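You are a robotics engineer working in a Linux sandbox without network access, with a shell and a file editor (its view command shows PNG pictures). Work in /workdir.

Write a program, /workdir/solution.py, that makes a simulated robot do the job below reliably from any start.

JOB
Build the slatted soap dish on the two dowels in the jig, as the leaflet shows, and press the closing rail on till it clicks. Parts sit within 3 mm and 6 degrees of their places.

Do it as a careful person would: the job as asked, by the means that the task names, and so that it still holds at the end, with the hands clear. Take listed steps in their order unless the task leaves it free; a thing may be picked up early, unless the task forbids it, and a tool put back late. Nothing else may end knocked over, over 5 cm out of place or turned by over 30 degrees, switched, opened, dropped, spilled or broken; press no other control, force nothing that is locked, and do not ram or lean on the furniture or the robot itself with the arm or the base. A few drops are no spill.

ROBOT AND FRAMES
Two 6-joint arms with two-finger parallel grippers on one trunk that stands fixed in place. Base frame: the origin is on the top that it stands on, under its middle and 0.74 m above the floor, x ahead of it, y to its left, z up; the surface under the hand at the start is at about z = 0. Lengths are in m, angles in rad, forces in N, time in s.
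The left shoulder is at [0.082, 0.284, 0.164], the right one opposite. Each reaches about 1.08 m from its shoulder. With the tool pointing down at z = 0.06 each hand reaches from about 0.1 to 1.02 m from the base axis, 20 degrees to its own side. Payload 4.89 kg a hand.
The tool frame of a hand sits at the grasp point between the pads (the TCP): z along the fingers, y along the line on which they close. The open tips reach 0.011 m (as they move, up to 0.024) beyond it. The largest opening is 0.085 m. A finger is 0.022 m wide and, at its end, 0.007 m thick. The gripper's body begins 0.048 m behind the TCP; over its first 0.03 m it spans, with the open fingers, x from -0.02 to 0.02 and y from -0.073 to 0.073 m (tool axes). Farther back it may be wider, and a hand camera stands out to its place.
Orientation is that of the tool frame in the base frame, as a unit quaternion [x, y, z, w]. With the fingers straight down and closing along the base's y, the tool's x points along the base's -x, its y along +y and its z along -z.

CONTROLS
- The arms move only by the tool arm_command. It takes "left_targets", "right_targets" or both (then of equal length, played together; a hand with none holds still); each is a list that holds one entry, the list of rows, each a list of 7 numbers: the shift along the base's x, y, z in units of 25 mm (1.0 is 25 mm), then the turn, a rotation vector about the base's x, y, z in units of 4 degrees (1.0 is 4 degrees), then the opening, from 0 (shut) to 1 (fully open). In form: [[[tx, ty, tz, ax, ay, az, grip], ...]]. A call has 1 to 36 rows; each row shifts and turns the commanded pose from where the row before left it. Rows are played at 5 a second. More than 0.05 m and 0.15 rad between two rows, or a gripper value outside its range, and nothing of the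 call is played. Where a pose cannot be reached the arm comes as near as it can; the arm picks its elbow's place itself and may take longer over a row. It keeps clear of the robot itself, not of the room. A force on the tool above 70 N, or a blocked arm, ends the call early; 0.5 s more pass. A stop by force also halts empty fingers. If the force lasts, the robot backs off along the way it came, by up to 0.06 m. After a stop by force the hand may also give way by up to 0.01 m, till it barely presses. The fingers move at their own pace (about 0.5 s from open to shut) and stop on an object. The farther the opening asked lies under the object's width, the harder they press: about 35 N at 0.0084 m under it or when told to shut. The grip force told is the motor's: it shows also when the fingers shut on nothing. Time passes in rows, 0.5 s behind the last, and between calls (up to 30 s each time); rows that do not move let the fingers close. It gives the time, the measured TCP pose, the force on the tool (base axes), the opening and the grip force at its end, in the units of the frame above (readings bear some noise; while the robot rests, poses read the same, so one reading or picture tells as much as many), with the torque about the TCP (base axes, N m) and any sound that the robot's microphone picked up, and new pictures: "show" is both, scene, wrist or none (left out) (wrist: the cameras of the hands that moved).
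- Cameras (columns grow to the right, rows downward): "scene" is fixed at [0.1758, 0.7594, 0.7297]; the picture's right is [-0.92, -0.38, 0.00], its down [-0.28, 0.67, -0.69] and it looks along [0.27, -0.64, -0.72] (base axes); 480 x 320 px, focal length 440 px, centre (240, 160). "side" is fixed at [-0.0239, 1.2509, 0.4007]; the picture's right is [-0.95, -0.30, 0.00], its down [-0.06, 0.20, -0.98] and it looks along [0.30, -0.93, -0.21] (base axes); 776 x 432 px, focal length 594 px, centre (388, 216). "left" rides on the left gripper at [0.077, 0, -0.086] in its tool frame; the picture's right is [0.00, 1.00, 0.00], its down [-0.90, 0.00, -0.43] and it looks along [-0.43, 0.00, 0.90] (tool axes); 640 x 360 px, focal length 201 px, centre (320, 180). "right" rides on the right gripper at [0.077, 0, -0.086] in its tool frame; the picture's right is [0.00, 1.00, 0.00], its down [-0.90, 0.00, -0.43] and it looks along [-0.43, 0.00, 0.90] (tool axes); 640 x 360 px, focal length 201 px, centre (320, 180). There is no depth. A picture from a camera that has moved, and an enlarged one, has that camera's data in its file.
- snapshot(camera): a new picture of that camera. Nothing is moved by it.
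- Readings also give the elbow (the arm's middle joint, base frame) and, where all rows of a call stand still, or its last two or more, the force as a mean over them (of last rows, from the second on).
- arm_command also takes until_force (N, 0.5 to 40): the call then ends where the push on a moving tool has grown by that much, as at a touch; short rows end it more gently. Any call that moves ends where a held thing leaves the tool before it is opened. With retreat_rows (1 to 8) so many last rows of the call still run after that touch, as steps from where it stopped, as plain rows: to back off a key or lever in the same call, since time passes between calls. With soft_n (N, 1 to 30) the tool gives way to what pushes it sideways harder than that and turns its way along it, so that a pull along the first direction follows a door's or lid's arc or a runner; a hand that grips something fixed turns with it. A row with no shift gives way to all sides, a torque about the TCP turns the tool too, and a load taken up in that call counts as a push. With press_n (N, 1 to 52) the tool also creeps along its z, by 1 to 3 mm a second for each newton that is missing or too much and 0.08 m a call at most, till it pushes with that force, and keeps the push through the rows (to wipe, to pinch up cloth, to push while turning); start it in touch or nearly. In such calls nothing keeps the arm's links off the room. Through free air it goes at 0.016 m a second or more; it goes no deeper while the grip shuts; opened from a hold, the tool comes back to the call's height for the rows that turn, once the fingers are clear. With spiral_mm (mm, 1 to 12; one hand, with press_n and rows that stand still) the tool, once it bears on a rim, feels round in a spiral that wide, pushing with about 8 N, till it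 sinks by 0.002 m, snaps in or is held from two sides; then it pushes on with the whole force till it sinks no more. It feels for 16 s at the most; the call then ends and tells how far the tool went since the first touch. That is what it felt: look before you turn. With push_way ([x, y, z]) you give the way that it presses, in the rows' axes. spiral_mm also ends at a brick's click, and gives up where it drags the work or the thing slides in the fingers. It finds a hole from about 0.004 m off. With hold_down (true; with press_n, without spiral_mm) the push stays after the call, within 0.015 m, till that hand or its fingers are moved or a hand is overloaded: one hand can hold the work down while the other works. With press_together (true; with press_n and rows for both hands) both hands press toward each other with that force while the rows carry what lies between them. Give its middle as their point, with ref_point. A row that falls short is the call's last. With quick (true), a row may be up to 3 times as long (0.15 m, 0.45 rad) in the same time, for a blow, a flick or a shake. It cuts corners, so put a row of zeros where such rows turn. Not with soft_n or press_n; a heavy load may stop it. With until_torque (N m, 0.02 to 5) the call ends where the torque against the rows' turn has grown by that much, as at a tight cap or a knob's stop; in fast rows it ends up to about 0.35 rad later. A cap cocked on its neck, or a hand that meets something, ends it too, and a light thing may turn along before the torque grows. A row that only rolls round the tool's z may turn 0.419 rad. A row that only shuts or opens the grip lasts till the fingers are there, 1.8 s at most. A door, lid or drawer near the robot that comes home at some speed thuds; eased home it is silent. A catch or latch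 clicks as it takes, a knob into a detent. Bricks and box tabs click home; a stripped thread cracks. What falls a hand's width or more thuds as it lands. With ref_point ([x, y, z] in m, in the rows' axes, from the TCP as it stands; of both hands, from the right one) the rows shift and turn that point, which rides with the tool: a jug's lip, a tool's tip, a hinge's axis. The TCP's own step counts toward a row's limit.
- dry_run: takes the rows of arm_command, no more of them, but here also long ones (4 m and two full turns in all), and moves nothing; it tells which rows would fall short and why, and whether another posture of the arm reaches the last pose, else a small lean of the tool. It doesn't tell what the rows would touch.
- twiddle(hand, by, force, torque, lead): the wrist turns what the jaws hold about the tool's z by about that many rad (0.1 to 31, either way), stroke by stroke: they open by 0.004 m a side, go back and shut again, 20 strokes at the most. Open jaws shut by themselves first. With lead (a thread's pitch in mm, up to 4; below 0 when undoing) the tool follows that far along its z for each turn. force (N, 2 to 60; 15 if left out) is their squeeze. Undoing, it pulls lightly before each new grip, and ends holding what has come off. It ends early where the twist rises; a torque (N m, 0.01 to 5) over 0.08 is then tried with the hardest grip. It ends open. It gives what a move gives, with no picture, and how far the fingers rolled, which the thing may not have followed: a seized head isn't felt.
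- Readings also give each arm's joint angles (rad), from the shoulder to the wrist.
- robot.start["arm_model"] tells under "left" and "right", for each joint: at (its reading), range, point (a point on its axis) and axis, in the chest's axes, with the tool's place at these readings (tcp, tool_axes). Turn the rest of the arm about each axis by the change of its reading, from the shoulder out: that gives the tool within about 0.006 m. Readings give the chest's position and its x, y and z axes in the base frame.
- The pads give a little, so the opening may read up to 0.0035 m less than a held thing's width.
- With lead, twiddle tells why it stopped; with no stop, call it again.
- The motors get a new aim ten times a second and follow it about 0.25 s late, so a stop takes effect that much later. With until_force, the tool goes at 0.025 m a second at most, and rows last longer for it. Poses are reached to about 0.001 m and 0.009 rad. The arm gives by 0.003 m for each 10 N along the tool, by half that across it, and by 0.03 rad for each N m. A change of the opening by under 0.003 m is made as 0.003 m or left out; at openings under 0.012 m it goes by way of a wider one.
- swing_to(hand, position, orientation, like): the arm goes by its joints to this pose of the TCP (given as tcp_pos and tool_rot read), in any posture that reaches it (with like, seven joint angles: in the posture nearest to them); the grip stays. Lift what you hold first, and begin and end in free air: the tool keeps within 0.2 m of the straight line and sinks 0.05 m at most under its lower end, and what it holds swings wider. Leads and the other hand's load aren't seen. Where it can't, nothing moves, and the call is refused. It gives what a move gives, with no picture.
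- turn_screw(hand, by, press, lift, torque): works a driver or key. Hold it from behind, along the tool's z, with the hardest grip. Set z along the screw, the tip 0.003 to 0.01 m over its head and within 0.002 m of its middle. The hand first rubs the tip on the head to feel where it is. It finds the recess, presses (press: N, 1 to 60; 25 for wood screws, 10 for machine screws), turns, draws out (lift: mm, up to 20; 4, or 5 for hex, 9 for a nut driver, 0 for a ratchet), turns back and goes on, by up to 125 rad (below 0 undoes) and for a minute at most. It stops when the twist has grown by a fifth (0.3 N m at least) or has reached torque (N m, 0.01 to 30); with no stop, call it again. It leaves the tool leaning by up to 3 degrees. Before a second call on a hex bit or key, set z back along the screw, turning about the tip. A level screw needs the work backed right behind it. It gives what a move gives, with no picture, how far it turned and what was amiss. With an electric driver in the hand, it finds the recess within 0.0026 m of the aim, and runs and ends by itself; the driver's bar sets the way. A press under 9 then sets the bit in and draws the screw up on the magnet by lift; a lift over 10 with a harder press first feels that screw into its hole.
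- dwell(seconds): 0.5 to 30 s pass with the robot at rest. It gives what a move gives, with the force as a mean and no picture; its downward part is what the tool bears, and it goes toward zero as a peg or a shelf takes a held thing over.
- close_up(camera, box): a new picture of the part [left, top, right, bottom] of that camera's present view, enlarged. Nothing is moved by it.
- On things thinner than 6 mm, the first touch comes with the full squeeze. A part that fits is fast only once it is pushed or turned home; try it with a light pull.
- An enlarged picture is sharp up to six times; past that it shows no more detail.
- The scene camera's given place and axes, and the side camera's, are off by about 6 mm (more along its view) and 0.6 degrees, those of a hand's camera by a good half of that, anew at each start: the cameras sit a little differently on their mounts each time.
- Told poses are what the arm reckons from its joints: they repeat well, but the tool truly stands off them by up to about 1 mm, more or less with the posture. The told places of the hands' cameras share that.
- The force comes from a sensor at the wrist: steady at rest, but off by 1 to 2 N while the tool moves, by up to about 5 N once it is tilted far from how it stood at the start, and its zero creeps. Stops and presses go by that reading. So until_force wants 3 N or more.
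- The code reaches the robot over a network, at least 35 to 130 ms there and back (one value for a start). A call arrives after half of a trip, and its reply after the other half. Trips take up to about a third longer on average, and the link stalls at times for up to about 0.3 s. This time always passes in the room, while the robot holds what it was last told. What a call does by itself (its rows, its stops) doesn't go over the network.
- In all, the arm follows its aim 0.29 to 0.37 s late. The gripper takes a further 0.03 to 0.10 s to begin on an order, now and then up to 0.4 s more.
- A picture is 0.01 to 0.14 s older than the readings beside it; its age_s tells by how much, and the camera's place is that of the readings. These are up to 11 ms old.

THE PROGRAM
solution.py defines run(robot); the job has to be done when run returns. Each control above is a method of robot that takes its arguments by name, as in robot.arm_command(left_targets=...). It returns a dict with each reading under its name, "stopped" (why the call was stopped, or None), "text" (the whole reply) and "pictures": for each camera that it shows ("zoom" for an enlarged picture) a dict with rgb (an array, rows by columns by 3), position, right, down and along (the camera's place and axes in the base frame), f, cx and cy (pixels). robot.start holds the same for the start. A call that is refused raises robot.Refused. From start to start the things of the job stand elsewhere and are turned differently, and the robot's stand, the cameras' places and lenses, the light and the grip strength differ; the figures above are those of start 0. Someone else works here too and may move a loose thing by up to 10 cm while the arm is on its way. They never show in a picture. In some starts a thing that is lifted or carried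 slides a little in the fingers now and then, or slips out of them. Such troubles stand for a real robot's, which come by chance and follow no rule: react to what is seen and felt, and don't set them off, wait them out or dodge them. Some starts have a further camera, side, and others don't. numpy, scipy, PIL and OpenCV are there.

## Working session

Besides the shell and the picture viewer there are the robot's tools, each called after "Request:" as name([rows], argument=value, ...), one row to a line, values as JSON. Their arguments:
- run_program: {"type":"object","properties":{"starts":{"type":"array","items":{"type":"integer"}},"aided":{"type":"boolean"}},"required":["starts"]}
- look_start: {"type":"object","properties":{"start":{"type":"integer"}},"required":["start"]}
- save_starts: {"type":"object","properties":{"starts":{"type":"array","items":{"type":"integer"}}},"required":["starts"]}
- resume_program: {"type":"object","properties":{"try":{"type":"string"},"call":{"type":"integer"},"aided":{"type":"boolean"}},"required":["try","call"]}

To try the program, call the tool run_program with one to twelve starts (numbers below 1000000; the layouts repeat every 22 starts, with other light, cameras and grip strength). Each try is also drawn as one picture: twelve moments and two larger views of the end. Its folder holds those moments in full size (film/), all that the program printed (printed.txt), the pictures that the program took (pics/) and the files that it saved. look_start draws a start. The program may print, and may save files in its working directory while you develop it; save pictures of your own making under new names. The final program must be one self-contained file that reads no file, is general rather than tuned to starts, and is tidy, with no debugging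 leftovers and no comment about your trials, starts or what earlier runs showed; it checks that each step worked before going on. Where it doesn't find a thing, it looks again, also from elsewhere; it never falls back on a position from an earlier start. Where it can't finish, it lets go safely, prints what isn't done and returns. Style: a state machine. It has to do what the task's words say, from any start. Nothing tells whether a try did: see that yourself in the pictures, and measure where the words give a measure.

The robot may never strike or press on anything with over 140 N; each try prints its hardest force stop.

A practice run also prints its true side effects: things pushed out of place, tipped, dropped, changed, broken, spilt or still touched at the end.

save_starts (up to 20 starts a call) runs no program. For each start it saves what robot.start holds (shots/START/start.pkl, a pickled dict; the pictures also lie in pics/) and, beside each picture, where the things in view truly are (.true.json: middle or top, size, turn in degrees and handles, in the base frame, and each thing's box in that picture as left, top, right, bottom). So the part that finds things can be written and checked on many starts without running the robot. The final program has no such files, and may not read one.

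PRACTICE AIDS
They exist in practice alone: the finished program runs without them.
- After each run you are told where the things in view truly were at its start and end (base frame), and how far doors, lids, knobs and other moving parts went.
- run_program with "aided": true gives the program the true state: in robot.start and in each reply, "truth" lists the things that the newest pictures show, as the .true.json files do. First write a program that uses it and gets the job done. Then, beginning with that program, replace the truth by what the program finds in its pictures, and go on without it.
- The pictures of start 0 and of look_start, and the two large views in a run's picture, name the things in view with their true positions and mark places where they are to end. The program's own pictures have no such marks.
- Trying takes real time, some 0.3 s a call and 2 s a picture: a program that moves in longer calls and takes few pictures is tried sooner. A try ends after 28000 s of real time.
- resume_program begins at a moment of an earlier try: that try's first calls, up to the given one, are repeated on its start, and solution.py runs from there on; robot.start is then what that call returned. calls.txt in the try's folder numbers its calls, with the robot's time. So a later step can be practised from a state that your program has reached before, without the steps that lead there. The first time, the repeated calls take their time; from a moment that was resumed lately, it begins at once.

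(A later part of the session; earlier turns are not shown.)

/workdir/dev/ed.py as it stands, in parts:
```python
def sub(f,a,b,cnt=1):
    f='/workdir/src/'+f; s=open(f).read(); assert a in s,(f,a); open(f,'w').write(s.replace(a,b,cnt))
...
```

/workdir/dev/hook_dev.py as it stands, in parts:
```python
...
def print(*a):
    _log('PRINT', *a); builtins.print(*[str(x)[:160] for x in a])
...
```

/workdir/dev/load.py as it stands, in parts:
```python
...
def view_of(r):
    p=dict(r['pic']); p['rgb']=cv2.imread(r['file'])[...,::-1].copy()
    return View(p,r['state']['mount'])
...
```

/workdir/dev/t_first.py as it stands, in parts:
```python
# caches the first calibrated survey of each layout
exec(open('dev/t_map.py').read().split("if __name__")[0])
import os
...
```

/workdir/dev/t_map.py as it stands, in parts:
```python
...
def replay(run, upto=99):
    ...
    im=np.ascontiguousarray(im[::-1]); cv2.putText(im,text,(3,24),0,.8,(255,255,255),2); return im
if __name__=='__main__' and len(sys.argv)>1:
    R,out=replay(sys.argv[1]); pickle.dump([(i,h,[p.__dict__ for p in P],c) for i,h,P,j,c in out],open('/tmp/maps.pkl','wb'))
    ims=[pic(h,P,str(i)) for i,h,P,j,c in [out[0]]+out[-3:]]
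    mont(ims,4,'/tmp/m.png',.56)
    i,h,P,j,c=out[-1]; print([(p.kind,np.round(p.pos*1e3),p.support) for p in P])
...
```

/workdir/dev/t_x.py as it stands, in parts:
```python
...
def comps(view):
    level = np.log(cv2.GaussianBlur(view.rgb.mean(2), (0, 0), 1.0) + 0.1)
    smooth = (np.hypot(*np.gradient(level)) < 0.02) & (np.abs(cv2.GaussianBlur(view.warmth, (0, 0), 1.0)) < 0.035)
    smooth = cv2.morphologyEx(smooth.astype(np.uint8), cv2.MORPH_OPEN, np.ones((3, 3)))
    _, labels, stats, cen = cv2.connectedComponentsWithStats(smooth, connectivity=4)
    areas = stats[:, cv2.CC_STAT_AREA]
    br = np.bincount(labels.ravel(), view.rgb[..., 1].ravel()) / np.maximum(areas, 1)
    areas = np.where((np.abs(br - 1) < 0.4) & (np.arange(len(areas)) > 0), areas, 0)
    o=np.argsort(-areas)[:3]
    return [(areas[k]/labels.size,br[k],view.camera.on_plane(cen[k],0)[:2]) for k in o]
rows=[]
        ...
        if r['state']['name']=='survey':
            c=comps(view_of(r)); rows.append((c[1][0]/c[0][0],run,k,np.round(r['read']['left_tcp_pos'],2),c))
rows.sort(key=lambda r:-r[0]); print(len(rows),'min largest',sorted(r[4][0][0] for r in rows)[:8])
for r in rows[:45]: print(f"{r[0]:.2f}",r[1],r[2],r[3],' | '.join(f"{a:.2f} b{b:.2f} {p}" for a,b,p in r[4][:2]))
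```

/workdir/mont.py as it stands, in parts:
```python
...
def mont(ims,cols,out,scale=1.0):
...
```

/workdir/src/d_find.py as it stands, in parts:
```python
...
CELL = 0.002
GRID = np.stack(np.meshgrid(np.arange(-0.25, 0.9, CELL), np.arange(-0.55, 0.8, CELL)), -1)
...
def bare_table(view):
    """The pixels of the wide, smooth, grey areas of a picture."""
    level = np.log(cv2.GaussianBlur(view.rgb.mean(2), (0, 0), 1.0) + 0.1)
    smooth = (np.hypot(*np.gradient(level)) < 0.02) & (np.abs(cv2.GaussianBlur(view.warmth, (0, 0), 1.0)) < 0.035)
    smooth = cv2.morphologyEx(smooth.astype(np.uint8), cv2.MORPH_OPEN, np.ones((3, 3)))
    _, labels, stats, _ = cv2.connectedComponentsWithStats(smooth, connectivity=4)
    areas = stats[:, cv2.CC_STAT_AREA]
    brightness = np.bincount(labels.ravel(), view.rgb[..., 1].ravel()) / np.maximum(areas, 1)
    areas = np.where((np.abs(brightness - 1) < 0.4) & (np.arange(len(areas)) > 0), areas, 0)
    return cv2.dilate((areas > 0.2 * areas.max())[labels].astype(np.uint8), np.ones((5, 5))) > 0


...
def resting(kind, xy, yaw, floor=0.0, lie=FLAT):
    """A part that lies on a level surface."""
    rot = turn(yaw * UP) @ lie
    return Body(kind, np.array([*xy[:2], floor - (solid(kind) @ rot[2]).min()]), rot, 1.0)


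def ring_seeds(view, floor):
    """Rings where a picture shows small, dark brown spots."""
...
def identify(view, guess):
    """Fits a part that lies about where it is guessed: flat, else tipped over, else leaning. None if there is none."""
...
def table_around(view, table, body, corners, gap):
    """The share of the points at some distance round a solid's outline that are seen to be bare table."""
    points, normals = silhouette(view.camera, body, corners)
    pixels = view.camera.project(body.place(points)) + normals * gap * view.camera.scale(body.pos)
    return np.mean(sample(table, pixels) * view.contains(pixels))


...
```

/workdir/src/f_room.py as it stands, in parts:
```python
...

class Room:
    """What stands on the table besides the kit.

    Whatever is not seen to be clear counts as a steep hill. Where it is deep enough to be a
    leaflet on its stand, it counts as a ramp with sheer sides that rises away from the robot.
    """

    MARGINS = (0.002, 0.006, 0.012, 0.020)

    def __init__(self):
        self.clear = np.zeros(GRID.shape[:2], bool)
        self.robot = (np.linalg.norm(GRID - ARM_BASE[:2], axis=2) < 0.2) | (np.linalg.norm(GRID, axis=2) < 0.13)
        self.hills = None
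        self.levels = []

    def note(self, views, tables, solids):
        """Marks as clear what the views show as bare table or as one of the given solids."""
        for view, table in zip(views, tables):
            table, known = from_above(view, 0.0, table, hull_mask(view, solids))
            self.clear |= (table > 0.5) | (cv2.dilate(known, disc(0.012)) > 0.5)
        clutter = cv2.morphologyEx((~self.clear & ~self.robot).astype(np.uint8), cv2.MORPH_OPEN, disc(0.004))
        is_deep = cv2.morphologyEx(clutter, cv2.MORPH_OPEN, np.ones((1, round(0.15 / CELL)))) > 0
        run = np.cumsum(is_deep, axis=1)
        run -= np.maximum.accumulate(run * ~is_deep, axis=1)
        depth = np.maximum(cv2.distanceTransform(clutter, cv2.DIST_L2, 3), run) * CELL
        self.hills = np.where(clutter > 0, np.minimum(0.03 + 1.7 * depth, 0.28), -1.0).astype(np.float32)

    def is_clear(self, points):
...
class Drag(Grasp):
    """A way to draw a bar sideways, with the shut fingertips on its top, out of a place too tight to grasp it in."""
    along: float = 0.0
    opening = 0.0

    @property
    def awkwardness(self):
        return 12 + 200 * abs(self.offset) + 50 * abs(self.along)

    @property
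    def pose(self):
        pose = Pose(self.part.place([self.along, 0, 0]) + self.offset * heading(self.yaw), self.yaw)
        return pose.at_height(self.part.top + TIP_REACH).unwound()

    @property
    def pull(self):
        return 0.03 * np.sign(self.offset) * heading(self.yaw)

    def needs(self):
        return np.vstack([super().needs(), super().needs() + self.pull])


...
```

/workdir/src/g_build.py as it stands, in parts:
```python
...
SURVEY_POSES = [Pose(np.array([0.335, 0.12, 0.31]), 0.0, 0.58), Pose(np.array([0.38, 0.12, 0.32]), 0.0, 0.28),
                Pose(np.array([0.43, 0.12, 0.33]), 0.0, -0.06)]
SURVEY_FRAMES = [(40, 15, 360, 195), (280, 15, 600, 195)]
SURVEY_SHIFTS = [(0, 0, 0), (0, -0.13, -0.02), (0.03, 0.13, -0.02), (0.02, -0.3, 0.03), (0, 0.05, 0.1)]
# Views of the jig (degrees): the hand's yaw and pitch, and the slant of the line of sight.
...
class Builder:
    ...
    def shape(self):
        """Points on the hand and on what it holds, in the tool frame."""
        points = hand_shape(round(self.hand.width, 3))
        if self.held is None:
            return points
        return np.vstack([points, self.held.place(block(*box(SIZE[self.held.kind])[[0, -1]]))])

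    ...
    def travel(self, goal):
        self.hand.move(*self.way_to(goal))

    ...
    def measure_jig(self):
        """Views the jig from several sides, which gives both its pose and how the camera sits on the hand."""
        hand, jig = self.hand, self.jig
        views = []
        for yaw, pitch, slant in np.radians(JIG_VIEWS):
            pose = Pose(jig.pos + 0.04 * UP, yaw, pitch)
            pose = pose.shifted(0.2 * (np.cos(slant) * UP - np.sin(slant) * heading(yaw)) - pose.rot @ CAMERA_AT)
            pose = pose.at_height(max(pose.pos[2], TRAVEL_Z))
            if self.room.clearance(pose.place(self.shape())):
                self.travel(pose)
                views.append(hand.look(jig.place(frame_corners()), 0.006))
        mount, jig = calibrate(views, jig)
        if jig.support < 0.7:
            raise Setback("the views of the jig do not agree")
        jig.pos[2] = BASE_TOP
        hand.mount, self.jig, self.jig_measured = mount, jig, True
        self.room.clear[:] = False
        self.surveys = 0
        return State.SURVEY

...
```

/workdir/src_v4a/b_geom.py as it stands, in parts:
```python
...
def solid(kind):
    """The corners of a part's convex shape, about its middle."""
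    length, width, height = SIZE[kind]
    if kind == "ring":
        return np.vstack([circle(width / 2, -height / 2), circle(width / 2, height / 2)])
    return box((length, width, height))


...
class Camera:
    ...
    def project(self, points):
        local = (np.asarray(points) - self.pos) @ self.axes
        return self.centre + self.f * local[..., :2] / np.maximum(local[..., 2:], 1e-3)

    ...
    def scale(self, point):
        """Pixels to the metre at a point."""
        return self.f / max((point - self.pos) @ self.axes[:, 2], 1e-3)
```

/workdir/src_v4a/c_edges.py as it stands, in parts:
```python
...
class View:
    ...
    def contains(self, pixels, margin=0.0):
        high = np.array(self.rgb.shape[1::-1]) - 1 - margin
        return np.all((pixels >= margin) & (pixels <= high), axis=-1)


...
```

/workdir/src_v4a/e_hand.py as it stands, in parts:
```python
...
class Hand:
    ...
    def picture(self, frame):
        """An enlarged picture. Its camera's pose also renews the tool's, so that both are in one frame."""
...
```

```bash
cd /workdir; python3 - <<'EOF'
s=open('dev/t_x.py').read()
s=s.replace("o=np.argsort(-areas)[:3]","o=np.argsort(-areas)[:8]")
s=s.replace("c=comps(view_of(r)); rows.append((c[1][0]/c[0][0],run,k,np.round(r['read']['left_tcp_pos'],2),c))",
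"c=comps(view_of(r)); L=[x for x in c if x[2][0]>0.47 and -0.25<x[2][1]<0.33 and x[0]>0]\n            if L: rows.append((L[0][0]/c[0][0],run,k,np.round(r['read']['left_tcp_pos'],2),[c[0],L[0]]))")
s=s.replace("rows[:45]","rows[:22]")
open('dev/t_x.py','w').write(s)
EOF
python3 dev/t_x.py
```

```text
277 min largest [np.float64(0.2751996527777778), np.float64(0.35614149305555554), np.float64(0.39598524305555555), np.float64(0.4011328125), np.float64(0.43405381944444443), np.float64(0.4355251736111111), np.float64(0.4504296875), np.float64(0.46370659722222224)]
0.28 023_start115 140 [0.53 0.17 0.43] 0.28 b0.91 [ 0.4  -0.12] | 0.08 b1.32 [ 0.6  -0.23]
0.11 023_start115 57 [0.43 0.12 0.33] 0.54 b0.96 [ 0.36 -0.13] | 0.06 b1.30 [0.51 0.09]
0.11 023_start115 43 [0.43 0.12 0.33] 0.56 b0.97 [ 0.36 -0.12] | 0.06 b1.30 [0.51 0.1 ]
0.08 023_start115 109 [0.43 0.12 0.33] 0.56 b0.96 [ 0.36 -0.12] | 0.05 b1.31 [0.5  0.08]
0.08 023_start115 18 [0.43 0.12 0.33] 0.56 b0.96 [ 0.36 -0.11] | 0.05 b1.31 [0.5  0.08]
0.08 023_start115 78 [0.43 0.12 0.33] 0.56 b0.96 [ 0.36 -0.12] | 0.05 b1.31 [0.5  0.08]
0.08 023_start115 4 [0.43 0.12 0.33] 0.56 b0.96 [ 0.36 -0.11] | 0.04 b1.29 [0.49 0.12]
0.06 019_start3 292 [0.53 0.17 0.43] 0.36 b1.00 [0.43 0.37] | 0.02 b1.35 [0.72 0.3 ]
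0.06 023_start115 124 [0.46 0.25 0.31] 0.49 b0.93 [0.38 0.04] | 0.03 b1.24 [0.55 0.23]
0.06 020_start115 4 [0.43 0.12 0.33] 0.56 b0.96 [ 0.36 -0.11] | 0.03 b1.31 [0.51 0.05]
0.06 020_start115 83 [0.43 0.12 0.33] 0.56 b0.96 [ 0.36 -0.12] | 0.03 b1.33 [0.52 0.04]
0.05 021_start125 18 [0.43 0.12 0.33] 0.56 b0.96 [ 0.39 -0.13] | 0.03 b1.32 [ 0.53 -0.12]
0.05 021_start125 4 [0.43 0.12 0.33] 0.56 b0.97 [ 0.39 -0.13] | 0.03 b1.32 [ 0.54 -0.12]
0.05 021_start127 118 [0.53 0.17 0.43] 0.45 b0.97 [ 0.45 -0.1 ] | 0.02 b1.30 [0.59 0.15]
0.05 023_start5 163 [0.46 0.25 0.31] 0.50 b0.93 [0.38 0.04] | 0.02 b1.22 [0.56 0.21]
0.04 022_start127 142 [0.53 0.17 0.43] 0.44 b0.96 [ 0.46 -0.11] | 0.02 b1.33 [0.61 0.08]
0.04 019_start3 291 [0.53 0.17 0.43] 0.46 b0.94 [ 0.43 -0.09] | 0.02 b1.26 [ 0.57 -0.02]
0.04 019_start7 258 [0.53 0.17 0.43] 0.47 b0.97 [ 0.45 -0.1 ] | 0.02 b1.36 [ 0.58 -0.04]
0.03 023_start2 57 [0.43 0.12 0.33] 0.62 b0.99 [ 0.4  -0.09] | 0.02 b1.30 [ 0.57 -0.07]
0.03 019_start8 245 [0.53 0.17 0.43] 0.52 b0.97 [ 0.47 -0.09] | 0.02 b1.37 [0.62 0.08]
0.03 023_start2 73 [0.43 0.12 0.33] 0.63 b0.99 [ 0.4  -0.09] | 0.02 b1.32 [ 0.57 -0.07]
0.03 020_start115 92 [ 0.43 -0.01  0.31] 0.58 b0.97 [0.35 0.22] | 0.02 b1.38 [0.47 0.28]
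```

```bash
cd /workdir; cat > /tmp/e.py <<'EOF'
exec(open('/workdir/dev/ed.py').read())
sub('d_find.py','''    return cv2.dilate((areas > 0.2 * areas.max())[labels].astype(np.uint8), np.ones((5, 5))) > 0
''','''    is_table = (areas > 0.2 * areas.max()) & (brightness < 1.2 * brightness[areas.argmax()])
    return cv2.dilate(is_table[labels].astype(np.uint8), np.ones((5, 5))) > 0
''')
sub('d_find.py','"""The pixels of the wide, smooth, grey areas of a picture."""','"""The pixels of the wide, smooth, grey areas of a picture, but for those as bright as paper."""')
sub('f_room.py','''    Whatever is not seen to be clear counts as a steep hill. Where it is deep enough to be a
    leaflet on its stand, it counts as a ramp with sheer sides that rises away from the robot.
''','''    Whatever is not seen to be clear counts as a steep hill. Where it is deep enough to be a
    leaflet on its stand, it counts as a ramp with sheer sides that rises away from the robot.
    A ramp stays for as long as its foot does, since the table may show under it from the side.
''')
sub('f_room.py','''        self.hills = None
''','''        self.ramps = np.zeros(GRID.shape[:2], int)
        self.hills = None
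''')
sub('f_room.py','''        is_deep = cv2.morphologyEx(clutter, cv2.MORPH_OPEN, np.ones((1, round(0.15 / CELL)))) > 0
        run = np.cumsum(is_deep, axis=1)
        run -= np.maximum.accumulate(run * ~is_deep, axis=1)
        depth = np.maximum(cv2.distanceTransform(clutter, cv2.DIST_L2, 3), run) * CELL
        self.hills = np.where(clutter > 0, np.minimum(0.03 + 1.7 * depth, 0.28), -1.0).astype(np.float32)
''','''        feet = np.minimum(np.arange(clutter.shape[1]) - self.ramps + 3, clutter.shape[1] - 1)
        is_deep = cv2.morphologyEx(clutter, cv2.MORPH_OPEN, np.ones((1, round(0.15 / CELL)))) > 0
        self.ramps = np.maximum(run_lengths(is_deep), self.ramps * np.take_along_axis(clutter, feet, axis=1))
        depth = np.maximum(cv2.distanceTransform(clutter, cv2.DIST_L2, 3), self.ramps) * CELL
        self.hills = np.where(depth > 0, np.minimum(0.03 + 1.7 * depth, 0.28), -1.0).astype(np.float32)
''')
sub('f_room.py','''class Room:
''','''def run_lengths(mask):
    """For each cell of a mask, for how many cells in a row it has been set, counted along x."""
    total = np.cumsum(mask, axis=1)
    return total - np.maximum.accumulate(total * ~mask, axis=1)


class Room:
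''')
sub('g_build.py','''        self.room.clear[:] = False
        self.surveys = 0
''','''        self.travel(SURVEY_POSES[0])
        self.room, self.surveys = Room(), 0
''')
sub('g_build.py','(0.02, -0.3, 0.03), (0, 0.05, 0.1)]','(0.02, -0.3, 0.03)]')
EOF
python3 /tmp/e.py; python3 dev/t_115.py 023_start115; cat dev/hook_path.py; ./mk.sh dev path
```

```text
14 [0.34 0.12 0.31] 15 ['443,-179 inf (0.0,0,0.0)']
39 [0.34 0.12 0.31] 11 ['443,-179 inf (0.0,0,0.0)']
53 [0.34 0.12 0.31] 10 ['443,-180 inf (0.0,0,0.0)']
74 [0.33 0.12 0.31] 7 ['443,-179 inf (0.0,0,0.0)']
105 [0.34 0.12 0.31] 2 ['443,-174 inf (0.0,0,0.0)']
112 [ 0.34 -0.01  0.29] 2 ['449,-169 inf (0.0,0,0.0)']
120 [0.36 0.25 0.29] 1 []
128 [ 0.35 -0.18  0.34] 1 []
136 [0.44 0.17 0.41] 1 []

# dev only: staged drops anywhere on the way to the jig
_aim = Builder.aim
def _aim2(self):
    if not hasattr(self, 'drops'): self.drops = set(); self.rng = np.random.default_rng(int(abs(self.robot.start['left_tcp_pos'][1]) * 1e4) + PATH_SEED)
    if self.step not in self.drops:
        self.drops.add(self.step)
        if self.rng.uniform() < PATH_P[self.kind]:
            hand = self.hand
            pose = self.seated_pose().at_height(TRAVEL_Z)
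            pose = pose.shifted([0.012 if self.kind == 'ring' else 0.05 * np.sign(hand.pos[0] - pose.pos[0]), 0, 0])
            rows = hand.rows(self.way_to(pose), 0.04); k = int(self.rng.integers(len(rows)))
            rows = [r if i < k else r[:6] + [self.grasp.opening / FULL_OPENING] for i, r in enumerate(rows)][:k + 3]
            hand.opening = self.grasp.opening
            hand.play(rows)
            _log('CHAOS drop', self.kind, (hand.pos - self.jig.pos) * 1e3); self.held = None
            raise Setback('staged drop')
    return _aim(self)
Builder.aim = _aim2
PATH_SEED = 1; PATH_P = dict(ring=.25, slat=.6, rail=1.0)
1555 solution.py
```

View /tmp/m3.png

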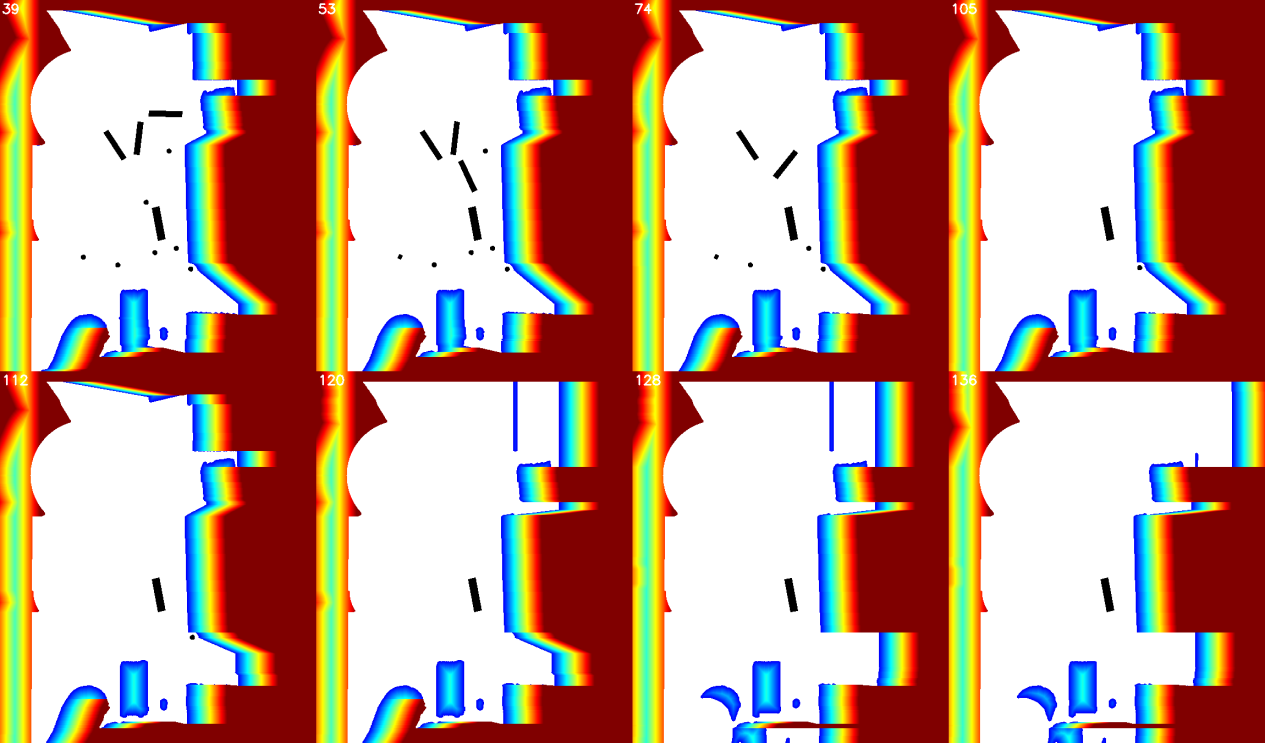

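Request:
run_program(starts=[127,115,5])

```text
start 127: the program ran to its end; ended at 1090 s after 794 calls; force stops 0; side effects: none; picture: runs/024_start127/film.png
truly, at the start (base frame, m): spacer ring middle [0.254, 0.173, 0.005], turned -81.0 degrees; spacer ring middle [0.272, -0.067, 0.005], turned 154.0 degrees; dish slat middle [0.213, 0.29, 0.004], turned -178.0 degrees; spacer ring middle [0.258, 0.209, 0.005], turned -150.0 degrees; spacer ring middle [0.257, -0.027, 0.005], turned 172.0 degrees; dish slat middle [0.21, 0.396, 0.004], turned 114.0 degrees; spacer ring middle [0.393, 0.21, 0.005], turned 156.0 degrees; spacer ring middle [0.491, 0.078, 0.005], turned 107.0 degrees; dish slat middle [0.348, 0.42, 0.004], turned -74.0 degrees; spacer ring middle [0.454, 0.077, 0.005], turned -127.0 degrees; spacer ring middle [0.479, 0.032, 0.005], turned -76.0 degrees; dish slat middle [0.462, 0.359, 0.004], turned -120.0 degrees; spacer ring middle [0.467, -0.131, 0.005], turned 112.0 degrees; spacer ring middle [0.349, 0.277, 0.005], turned 88.0 degrees; closing rail middle [0.406, 0.098, 0.006], turned 86.0 degrees; display soap middle [0.638, 0.445, 0.037], turned -81.0 degrees
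truly, at the end (base frame, m): spacer ring middle [0.328, 0.08, 0.096], turned -80.0 degrees; spacer ring middle [0.328, 0.08, 0.043], turned 172.0 degrees; dish slat middle [0.328, 0.12, 0.069], turned -90.0 degrees; spacer ring middle [0.329, 0.16, 0.096], turned -66.0 degrees; spacer ring middle [0.328, 0.16, 0.043], turned -113.0 degrees; dish slat middle [0.328, 0.12, 0.087], turned 90.0 degrees; spacer ring middle [0.328, 0.081, 0.025], turned 174.0 degrees; spacer ring middle [0.328, 0.081, 0.078], turned 110.0 degrees; dish slat middle [0.328, 0.12, 0.052], turned -90.0 degrees; spacer ring middle [0.328, 0.08, 0.061], turned -126.0 degrees; spacer ring middle [0.328, 0.161, 0.078], turned -84.0 degrees; dish slat middle [0.328, 0.12, 0.034], turned 90.0 degrees; spacer ring middle [0.328, 0.16, 0.061], turned -143.0 degrees; spacer ring middle [0.328, 0.16, 0.025], turned 88.0 degrees; closing rail middle [0.41, 0.051, 0.006], turned 94.0 degrees; dowelled rail middle [0.328, 0.12, 0.059], turned -90.0 degrees
pick_up, part 1: the fingers did not close on the ring
aim, part 9: staged drop
not done: rail not fixed on the dowels

start 115: the program ran to its end; ended at 723 s after 491 calls; force stops 0; side effects: none; picture: runs/024_start115/film.png
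truly, at the start (base frame, m): spacer ring middle [0.311, -0.118, 0.005], turned -57.0 degrees; spacer ring middle [0.442, -0.178, 0.005], turned 53.0 degrees; dish slat middle [0.167, 0.271, 0.004], turned 124.0 degrees; spacer ring middle [0.298, 0.186, 0.005], turned -136.0 degrees; spacer ring middle [0.144, -0.081, 0.005], turned 86.0 degrees; dish slat middle [0.002, 0.169, 0.004], turned -64.0 degrees; spacer ring middle [0.102, 0.058, 0.005], turned -33.0 degrees; spacer ring middle [0.177, -0.163, 0.005], turned -53.0 degrees; dish slat middle [0.253, 0.297, 0.004], turned 83.0 degrees; spacer ring middle [0.363, 0.25, 0.005], turned -148.0 degrees; spacer ring middle [0.274, -0.106, 0.005], turned -108.0 degrees; dish slat middle [0.351, 0.386, 0.004], turned -1.0 degrees; spacer ring middle [0.389, -0.103, 0.005], turned 131.0 degrees; spacer ring middle [0.051, -0.135, 0.005], turned -134.0 degrees; closing rail middle [0.325, -0.013, 0.006], turned -80.0 degrees; leaflet middle [0.521, 0.063, 0.133], turned -88.0 degrees
truly, at the end (base frame, m): spacer ring middle [0.229, 0.03, 0.043], turned -60.0 degrees; spacer ring middle [0.228, 0.11, 0.096], turned -39.0 degrees; dish slat middle [0.228, 0.07, 0.087], turned 90.0 degrees; spacer ring middle [0.229, 0.03, 0.025], turned -175.0 degrees; spacer ring middle [0.229, 0.11, 0.043], turned 176.0 degrees; dish slat middle [0.229, 0.07, 0.034], turned -90.0 degrees; spacer ring middle [0.228, 0.11, 0.025], turned -25.0 degrees; spacer ring middle [0.229, 0.11, 0.061], turned 37.0 degrees; dish slat middle [0.229, 0.07, 0.069], turned 90.0 degrees; spacer ring middle [0.229, 0.03, 0.061], turned -150.0 degrees; spacer ring middle [0.259, -0.017, 0.005], turned -44.0 degrees; dish slat middle [0.229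, 0.07, 0.052], turned -90.0 degrees; spacer ring middle [0.229, 0.11, 0.078], turned 130.0 degrees; spacer ring middle [0.228, 0.03, 0.078], turned -179.0 degrees; closing rail middle [0.326, -0.013, 0.006], turned -80.0 degrees; dowelled rail middle [0.228, 0.07, 0.059], turned -90.0 degrees
aim, part 5: staged drop
the ring is not on the dowels
aim, part 6: staged drop
set_down, part 9: stopped in row 3 (left hand): the held thing left the tool; the commanded pose is now the measured one
aim, part 9: staged drop
no ring can be found or reached
not done: ring, rail not fixed on the dowels

start 5: the program ran to its end; ended at 1199 s after 860 calls; force stops 0; side effects: none; picture: runs/024_start5/film.png
truly, at the start (base frame, m): spacer ring middle [0.311, -0.118, 0.005], turned -57.0 degrees; spacer ring middle [0.442, -0.178, 0.005], turned 53.0 degrees; dish slat middle [0.167, 0.271, 0.004], turned 124.0 degrees; spacer ring middle [0.298, 0.186, 0.005], turned -136.0 degrees; spacer ring middle [0.144, -0.081, 0.005], turned 86.0 degrees; dish slat middle [0.002, 0.169, 0.004], turned -64.0 degrees; spacer ring middle [0.102, 0.058, 0.005], turned -33.0 degrees; spacer ring middle [0.177, -0.163, 0.005], turned -53.0 degrees; dish slat middle [0.253, 0.297, 0.004], turned 83.0 degrees; spacer ring middle [0.363, 0.25, 0.005], turned -148.0 degrees; spacer ring middle [0.274, -0.106, 0.005], turned -108.0 degrees; dish slat middle [0.351, 0.386, 0.004], turned -1.0 degrees; spacer ring middle [0.389, -0.103, 0.005], turned 131.0 degrees; spacer ring middle [0.051, -0.135, 0.005], turned -134.0 degrees; closing rail middle [0.325, -0.013, 0.006], turned -80.0 degrees; leaflet middle [0.521, 0.063, 0.133], turned -88.0 degrees
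truly, at the end (base frame, m): spacer ring middle [0.228, 0.029, 0.043], turned -61.0 degrees; spacer ring middle [0.442, -0.178, 0.005], turned 53.0 degrees; dish slat middle [0.289, 0.151, 0.004], turned 103.0 degrees; spacer ring middle [0.228, 0.03, 0.025], turned -137.0 degrees; spacer ring middle [0.14, 0.069, 0.007], turned 21.0 degrees; dish slat middle [0.228, 0.069, 0.034], turned -90.0 degrees; spacer ring middle [0.227, 0.11, 0.061], turned 35.0 degrees; dish slat middle [0.228, 0.07, 0.052], turned 90.0 degrees; spacer ring middle [0.228, 0.03, 0.061], turned -149.0 degrees; spacer ring middle [0.228, 0.109, 0.043], turned -94.0 degrees; dish slat middle [0.228, 0.07, 0.069], turned 90.0 degrees; spacer ring middle [0.227, 0.03, 0.078], turned 130.0 degrees; spacer ring middle [0.228, 0.11, 0.078], turned -43.0 degrees; closing rail middle [0.325, -0.013, 0.006], turned -80.0 degrees; dowelled rail middle [0.228, 0.07, 0.059], turned -90.0 degrees; leaflet middle [0.521, 0.063, 0.133], turned -88.0 degrees
aim, part 1: staged drop
the ring is not on the dowels
aim, part 4: staged drop
aim, part 6: staged drop
pick_up, part 6: the fingers did not close on the slat
the slat is not where it was seen
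pick_up, part 6: the fingers did not close on the slat
drag, part 6: the fingertips find no slat
pick_up, part 6: the fingers did not close on the slat
aim, part 9: staged drop
aim, part 12: staged drop
not done: slat, ring, ring, rail not fixed on the dowels
```

```bash
cd /workdir; cat dev/lg.sh; echo; grep -n "^== \|Grasp\|Drag" runs/024_start127/log.txt | awk '/step 14/{f=1} f' | head -40 | cut -c1-150; echo ....; grep -A22 -m1 "== set_down step 14" runs/024_start127/log.txt | cut -c1-170
```

```text
#!/bin/sh
# compact log: lg.sh run from-pattern count
awk -v p="$2" '$0~p{c=1} c' runs/$1/log.txt | grep -vE "dry|^    (ring|slat|rail) \[.*sup [0-9.]+$|jig jig|settle" | awk '/== (survey|search_jig)/{s=1; print; next} /^==/{s=0} s&&/^  #/&&!/pic/{next} s&&/pic/{printf "p%s ", $3; next} {print}' | sed -E 's/; the commanded.*//; s/stopped in row ([0-9]+) \(left hand\): the force on the tool changed by/STOP\1/; s/  +/ /g' | cut -c1-135 | head -$3

762:== choose step 14 att 0
763:    Grasp rail [409.01  99.35   6.  ] yaw 86.6 tilt 0.0 sup 1.00 yaw -93 pitch 0.50 off 0.040
764:== approach step 14 att 1
768:    Grasp rail [406.41  97.51   6.  ] yaw 86.7 tilt 0.0 sup 0.90 yaw -93 pitch 0.50 off 0.040
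769:== pick_up step 14 att 1
774:== set_down step 14 att 1
780:== choose step 14 att 1
781:    Grasp rail [410.65  70.18   6.  ] yaw 86.8 tilt 0.0 sup 1.00 yaw -93 pitch 0.00 off 0.055
782:== approach step 14 att 2
785:    Grasp rail [410.75  69.83   6.  ] yaw 86.3 tilt 0.0 sup 0.91 yaw -94 pitch 0.00 off 0.055
786:== pick_up step 14 att 2
791:== set_down step 14 att 2
797:== choose step 14 att 2
798:    Grasp rail [409.34  69.28   6.  ] yaw 86.3 tilt 0.0 sup 1.00 yaw -94 pitch 0.00 off 0.055
799:== approach step 14 att 3
802:    Grasp rail [409.49  69.11   6.  ] yaw 86.3 tilt 0.0 sup 0.91 yaw -94 pitch 0.00 off 0.055
803:== pick_up step 14 att 3
808:== set_down step 14 att 3
814:== choose step 14 att 3
815:    Grasp rail [410.89  70.3    6.  ] yaw 86.3 tilt 0.0 sup 1.00 yaw -94 pitch 0.00 off 0.055
816:== approach step 14 att 4
819:    Grasp rail [410.2   70.77   6.  ] yaw 86.7 tilt 0.0 sup 0.91 yaw -93 pitch 0.00 off 0.055
820:== pick_up step 14 att 4
825:== set_down step 14 att 4
831:== choose step 14 att 4
832:    Grasp rail [409.9  69.7   6. ] yaw 86.7 tilt 0.0 sup 1.00 yaw -93 pitch 0.00 off 0.055
833:== approach step 14 att 5
836:    Grasp rail [409.77  69.86   6.  ] yaw 86.8 tilt 0.0 sup 0.91 yaw -93 pitch 0.00 off 0.055
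837:== pick_up step 14 att 5
842:== set_down step 14 att 5
848:== choose step 14 att 5
849:    Grasp rail [410.85  49.7    6.  ] yaw 86.3 tilt 0.0 sup 1.00 yaw -94 pitch 0.00 off 0.040
850:== approach step 14 att 6
853:    Grasp rail [410.57  49.83   6.  ] yaw 86.9 tilt 0.0 sup 0.92 yaw -93 pitch 0.00 off 0.040
854:== pick_up step 14 att 6
859:== set_down step 14 att 6
865:== choose step 14 att 6
866:    Grasp rail [410.5   50.04   6.  ] yaw 86.9 tilt 0.0 sup 1.00 yaw -93 pitch 0.00 off 0.040
867:== approach step 14 att 7
870:    Grasp rail [410.53  50.05   6.  ] yaw 87.2 tilt 0.0 sup 0.92 yaw -93 pitch 0.00 off 0.040
....
== set_down step 14 att 1
  #477 t700.5 l n=1  [406.5  18.5 161.8] F [0.0, -1.0, -0.9] w 0.026  
  #478 t701.8 l n=3  [405.6  19.   55. ] F [0.3, 0.4, -1.2] w 0.026  
  #479 t704.3 l n=9 {'until_force': 4} [406.9  19.1  31. ] F [0.4, 0.2, 0.0] w 0.026  
  #480 t705.6 l n=2  [406.9  19.1  30.9] F [0.7, 0.1, 0.1] w 0.0392  
  #481 t707.1 l n=4  [405.7  19.  162.2] F [0.2, -0.2, -0.6] w 0.0392  
== choose step 14 att 1
    Grasp rail [410.65  70.18   6.  ] yaw 86.8 tilt 0.0 sup 1.00 yaw -93 pitch 0.00 off 0.055
== approach step 14 att 2
  #483 t708.8 l n=4  [407.1  15.8 152. ] F [0.3, -0.3, 0.2] w 0.0392  
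  #484 pic 105
    Grasp rail [410.75  69.83   6.  ] yaw 86.3 tilt 0.0 sup 0.91 yaw -94 pitch 0.00 off 0.055
== pick_up step 14 att 2
  #485 t710.2 l n=3  [406.6  17.   49.6] F [0.1, -0.1, 0.9] w 0.0392  
  #486 t711.9 l n=5 {'until_force': 6} [406.3  14.6  26.8] F [0.1, 0.0, 0.1] w 0.0392  
  #487 t713.2 l n=2  [406.2  14.6  26.8] F [0.2, 0.0, 0.5] w 0.026  
  #488 t714.7 l n=4  [406.4  16.4 152.1] F [-0.2, -0.7, -0.9] w 0.026  
== set_down step 14 att 2
  #490 t716.5 l n=1  [405.7  14.8 162.1] F [-0.6, -0.8, -0.6] w 0.026  
  #491 t717.8 l n=3  [405.2  15.3  51.4] F [-0.2, 0.0, 0.6] w 0.026  
  #492 t720.3 l n=9 {'until_force': 4} [404.6  14.   27.4] F [-0.1, -0.3, 1.0] w 0.026  
  #493 t721.6 l n=2  [404.6  14.   27.3] F [-0.2, -0.2, 1.2] w 0.0392  
  #494 t723.1 l n=4  [406.   14.5 161.5] F [0.1, 0.4, 0.0] w 0.0392  
```

```bash
cd /workdir; grep "^== \|Grasp\|Drag\|CHAOS" runs/024_start5/log.txt | awk '/step 11/{f=1} f' | head -44 | cut -c1-150; echo; echo 115; grep "^== \|Grasp\|Drag\|CHAOS" runs/024_start115/log.txt | awk '/step 12/{f=1} f' | head -50 | cut -c1-150
```

```text
== choose step 11 att 0
    Grasp slat [319.93 176.23   4.  ] yaw 116.3 tilt 0.0 sup 0.86 yaw -64 pitch 0.00 off 0.000
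== approach step 11 att 1
    Grasp slat [319.84 175.3    4.  ] yaw 116.3 tilt 0.0 sup 0.94 yaw -64 pitch 0.00 off 0.000
== pick_up step 11 att 1
CHAOS drop slat [ 49.91  -0.55 130.48]
== recover step 11 att 2
== survey step 11 att 2
== search_jig step 11 att 2
== choose step 11 att 2
    Grasp slat [296.41 117.45   4.  ] yaw 102.7 tilt 0.0 sup 1.00 yaw -77 pitch 0.00 off -0.055
== approach step 11 att 3
    Grasp slat [296.43 115.9    4.  ] yaw 102.6 tilt 0.0 sup 0.91 yaw -77 pitch 0.00 off -0.055
== pick_up step 11 att 3
== set_down step 11 att 3
== choose step 11 att 3
    Grasp slat [290.49 150.24   4.  ] yaw 102.6 tilt 0.0 sup 1.00 yaw -77 pitch 0.00 off -0.040
== approach step 11 att 4
    Grasp slat [290.36 150.22   4.  ] yaw 102.5 tilt 0.0 sup 0.89 yaw -78 pitch 0.00 off -0.040
== pick_up step 11 att 4
== set_down step 11 att 4
== choose step 11 att 4
    Grasp slat [290.09 149.84   4.  ] yaw 102.7 tilt 0.0 sup 1.00 yaw -77 pitch 0.00 off -0.040
== approach step 11 att 5
    Grasp slat [290.49 149.7    4.  ] yaw 102.6 tilt 0.0 sup 0.91 yaw -77 pitch 0.00 off -0.040
== pick_up step 11 att 5
== set_down step 11 att 5
== choose step 11 att 5
    Grasp slat [290.31 149.65   4.  ] yaw 102.6 tilt 0.0 sup 1.00 yaw -77 pitch 0.00 off -0.040
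== approach step 11 att 6
    Grasp slat [290.61 149.91   4.  ] yaw 102.6 tilt 0.0 sup 0.90 yaw -77 pitch 0.00 off -0.040
== pick_up step 11 att 6
== set_down step 11 att 6
== choose step 11 att 6
    Grasp slat [290.59 149.96   4.  ] yaw 102.7 tilt 0.0 sup 1.00 yaw -77 pitch 0.00 off -0.040
== approach step 11 att 7
    Grasp slat [290.56 149.68   4.  ] yaw 102.6 tilt 0.0 sup 0.90 yaw -77 pitch 0.00 off -0.040
== pick_up step 11 att 7
== set_down step 11 att 7
== choose step 11 att 7
    Grasp slat [290.23 149.79   4.  ] yaw 102.6 tilt 0.0 sup 1.00 yaw -77 pitch 0.00 off -0.040
== approach step 11 att 8
    Grasp slat [290.45 149.22   4.  ] yaw 102.5 tilt 0.0 sup 0.92 yaw -78 pitch 0.00 off -0.040
== pick_up step 11 att 8

115
== choose step 12 att 0
    Grasp slat [310.22 210.08   4.  ] yaw 123.6 tilt 0.0 sup 0.95 yaw -56 pitch 0.00 off 0.000
== survey step 12 att 0
== search_jig step 12 att 0
== choose step 12 att 0
    Grasp slat [310.22 210.08   4.  ] yaw 123.6 tilt 0.0 sup 0.95 yaw -56 pitch 0.00 off 0.000
== survey step 12 att 0
== search_jig step 12 att 0
== choose step 12 att 0
    Grasp ring [ 443.02 -178.57    5.  ] yaw 5.6 tilt 0.0 sup 1.00 yaw 60 pitch -0.15 off 0.000
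== approach step 12 att 1
    Grasp ring [ 441.95 -178.19    5.  ] yaw 5.6 tilt 0.0 sup 1.00 yaw 60 pitch -0.15 off 0.000
== pick_up step 12 att 1
== set_down step 12 att 1
== choose step 12 att 1
    Grasp ring [ 390.47 -170.24    5.  ] yaw 6.1 tilt 0.0 sup 1.00 yaw 60 pitch 0.00 off 0.000
== approach step 12 att 2
    Grasp ring [ 390.56 -170.11    5.  ] yaw 5.8 tilt 0.0 sup 1.00 yaw 60 pitch 0.00 off 0.000
== pick_up step 12 att 2
== aim step 12 att 2
== thread step 12 att 2
== inspect step 12 att 2
== choose step 13 att 0
    Grasp ring [ 390.56 -170.11    5.  ] yaw 5.8 tilt 0.0 sup 1.00 yaw 60 pitch 0.00 off 0.000
== survey step 13 att 0
== search_jig step 13 att 0
== choose step 13 att 0
    Grasp ring [ 390.56 -170.11    5.  ] yaw 5.8 tilt 0.0 sup 1.00 yaw 60 pitch 0.00 off 0.000
== survey step 13 att 0
== search_jig step 13 att 0
== choose step 13 att 0
    Grasp ring [ 390.56 -170.11    5.  ] yaw 5.8 tilt 0.0 sup 1.00 yaw 60 pitch 0.00 off 0.000
== survey step 13 att 0
== search_jig step 13 att 0
== choose step 13 att 0
    Grasp ring [ 390.56 -170.11    5.  ] yaw 5.8 tilt 0.0 sup 1.00 yaw 60 pitch 0.00 off 0.000
== survey step 13 att 0
== search_jig step 13 att 0
== choose step 13 att 0
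    Grasp ring [ 390.56 -170.11    5.  ] yaw 5.8 tilt 0.0 sup 1.00 yaw 60 pitch 0.00 off 0.000
== survey step 13 att 0
== finish step 13 att 0
```

```bash
cd /workdir; cat > /tmp/e.py <<'EOF'
exec(open('/workdir/dev/ed.py').read())
sub('f_room.py','''    along: float = 0.0
    opening = 0.0
''','''    along: float = 0.0
    opening = 0.0
    is_square = False
''')
EOF
python3 /tmp/e.py
cat > dev/t_x.py <<'EOF'
exec(open('dev/t_map.py').read().split("if __name__")[0])
R,out=replay('024_start115')
for i,h,P,j,c in out: print(i,R[i]['state']['step'],[(np.round(p.pos*1e3).tolist(),round(p.support,2)) for p in P if p.kind=='ring' and np.linalg.norm(p.pos[:2]-[.259,-.017])<.03])
pickle.dump([(i,h,[p.__dict__ for p in P],j.__dict__,c) for i,h,P,j,c in out],open('/tmp/maps.pkl','wb'))
i=out[-4][0]; ring=resting('ring',np.array([.259,-.017]),0); ims=[]
for i in (out[-4][0],out[-3][0]):
  for k in (i+2,i+4,i+6,i+7):
    r=R[k]; v=view_of(r); px=v.camera.project(ring.pos); im=cv2.imread(r['file'])
    if v.contains(px):
        x,y=px.astype(int); s=int(v.camera.scale(ring.pos)*0.05); im=np.pad(im,((200,200),(200,200),(0,0)))[y+200-s:y+200+s,x+200-s:x+200+s]
        im=cv2.resize(im,(300,300)); t=bare_table(v); p=identify(v,ring)
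        cv2.putText(im,f"{k} {r['state']['name']}",(3,14),0,.5,(0,255,255)); ims.append(im)
        print(k,p and (np.round(p.pos*1e3),round(p.support,2),p.is_tipped),'around',table_around(v,t,ring,solid('ring'),0.01).round(2),'seed',[np.round(s.pos*1e3) for s in ring_seeds(v,0) if np.linalg.norm(s.pos-ring.pos)<.02])
mont(ims,4,'/tmp/m.png')
EOF
python3 dev/t_x.py
```

```text
14 0 []
39 4 [([259.0, -18.0, 5.0], 0.96)]
53 5 [([260.0, -18.0, 5.0], 0.92)]
72 8 [([260.0, -18.0, 5.0], 0.92)]
82 8 [([260.0, -18.0, 5.0], 0.92)]
108 12 [([260.0, -18.0, 5.0], 0.92)]
116 12 [([259.0, -18.0, 5.0], 1.0)]
129 13 [([260.0, -18.0, 5.0], 0.92)]
137 13 [([259.0, -18.0, 5.0], 1.0)]
145 13 [([260.0, -19.0, 5.0], 0.89)]
153 13 [([259.0, -17.0, 5.0], 1.0)]
131 (array([260., -18.,   5.]), 0.92, np.False_) around 0.67 seed [array([260., -18.,   5.])]
135 (array([259., -18.,   5.]), 0.78, np.False_) around 0.62 seed [array([260., -22.,   5.])]
136 (array([259., -18.,   5.]), 0.7, np.False_) around 0.43 seed [array([256., -16.,   5.])]
139 (array([259., -18.,   5.]), 0.96, np.False_) around 0.69 seed [array([256., -18.,   5.])]
143 (array([259., -18.,   5.]), 0.78, np.False_) around 0.62 seed [array([260., -22.,   5.])]
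144 (array([259., -18.,   5.]), 0.65, np.False_) around 0.43 seed [array([256., -16.,   5.])]
```

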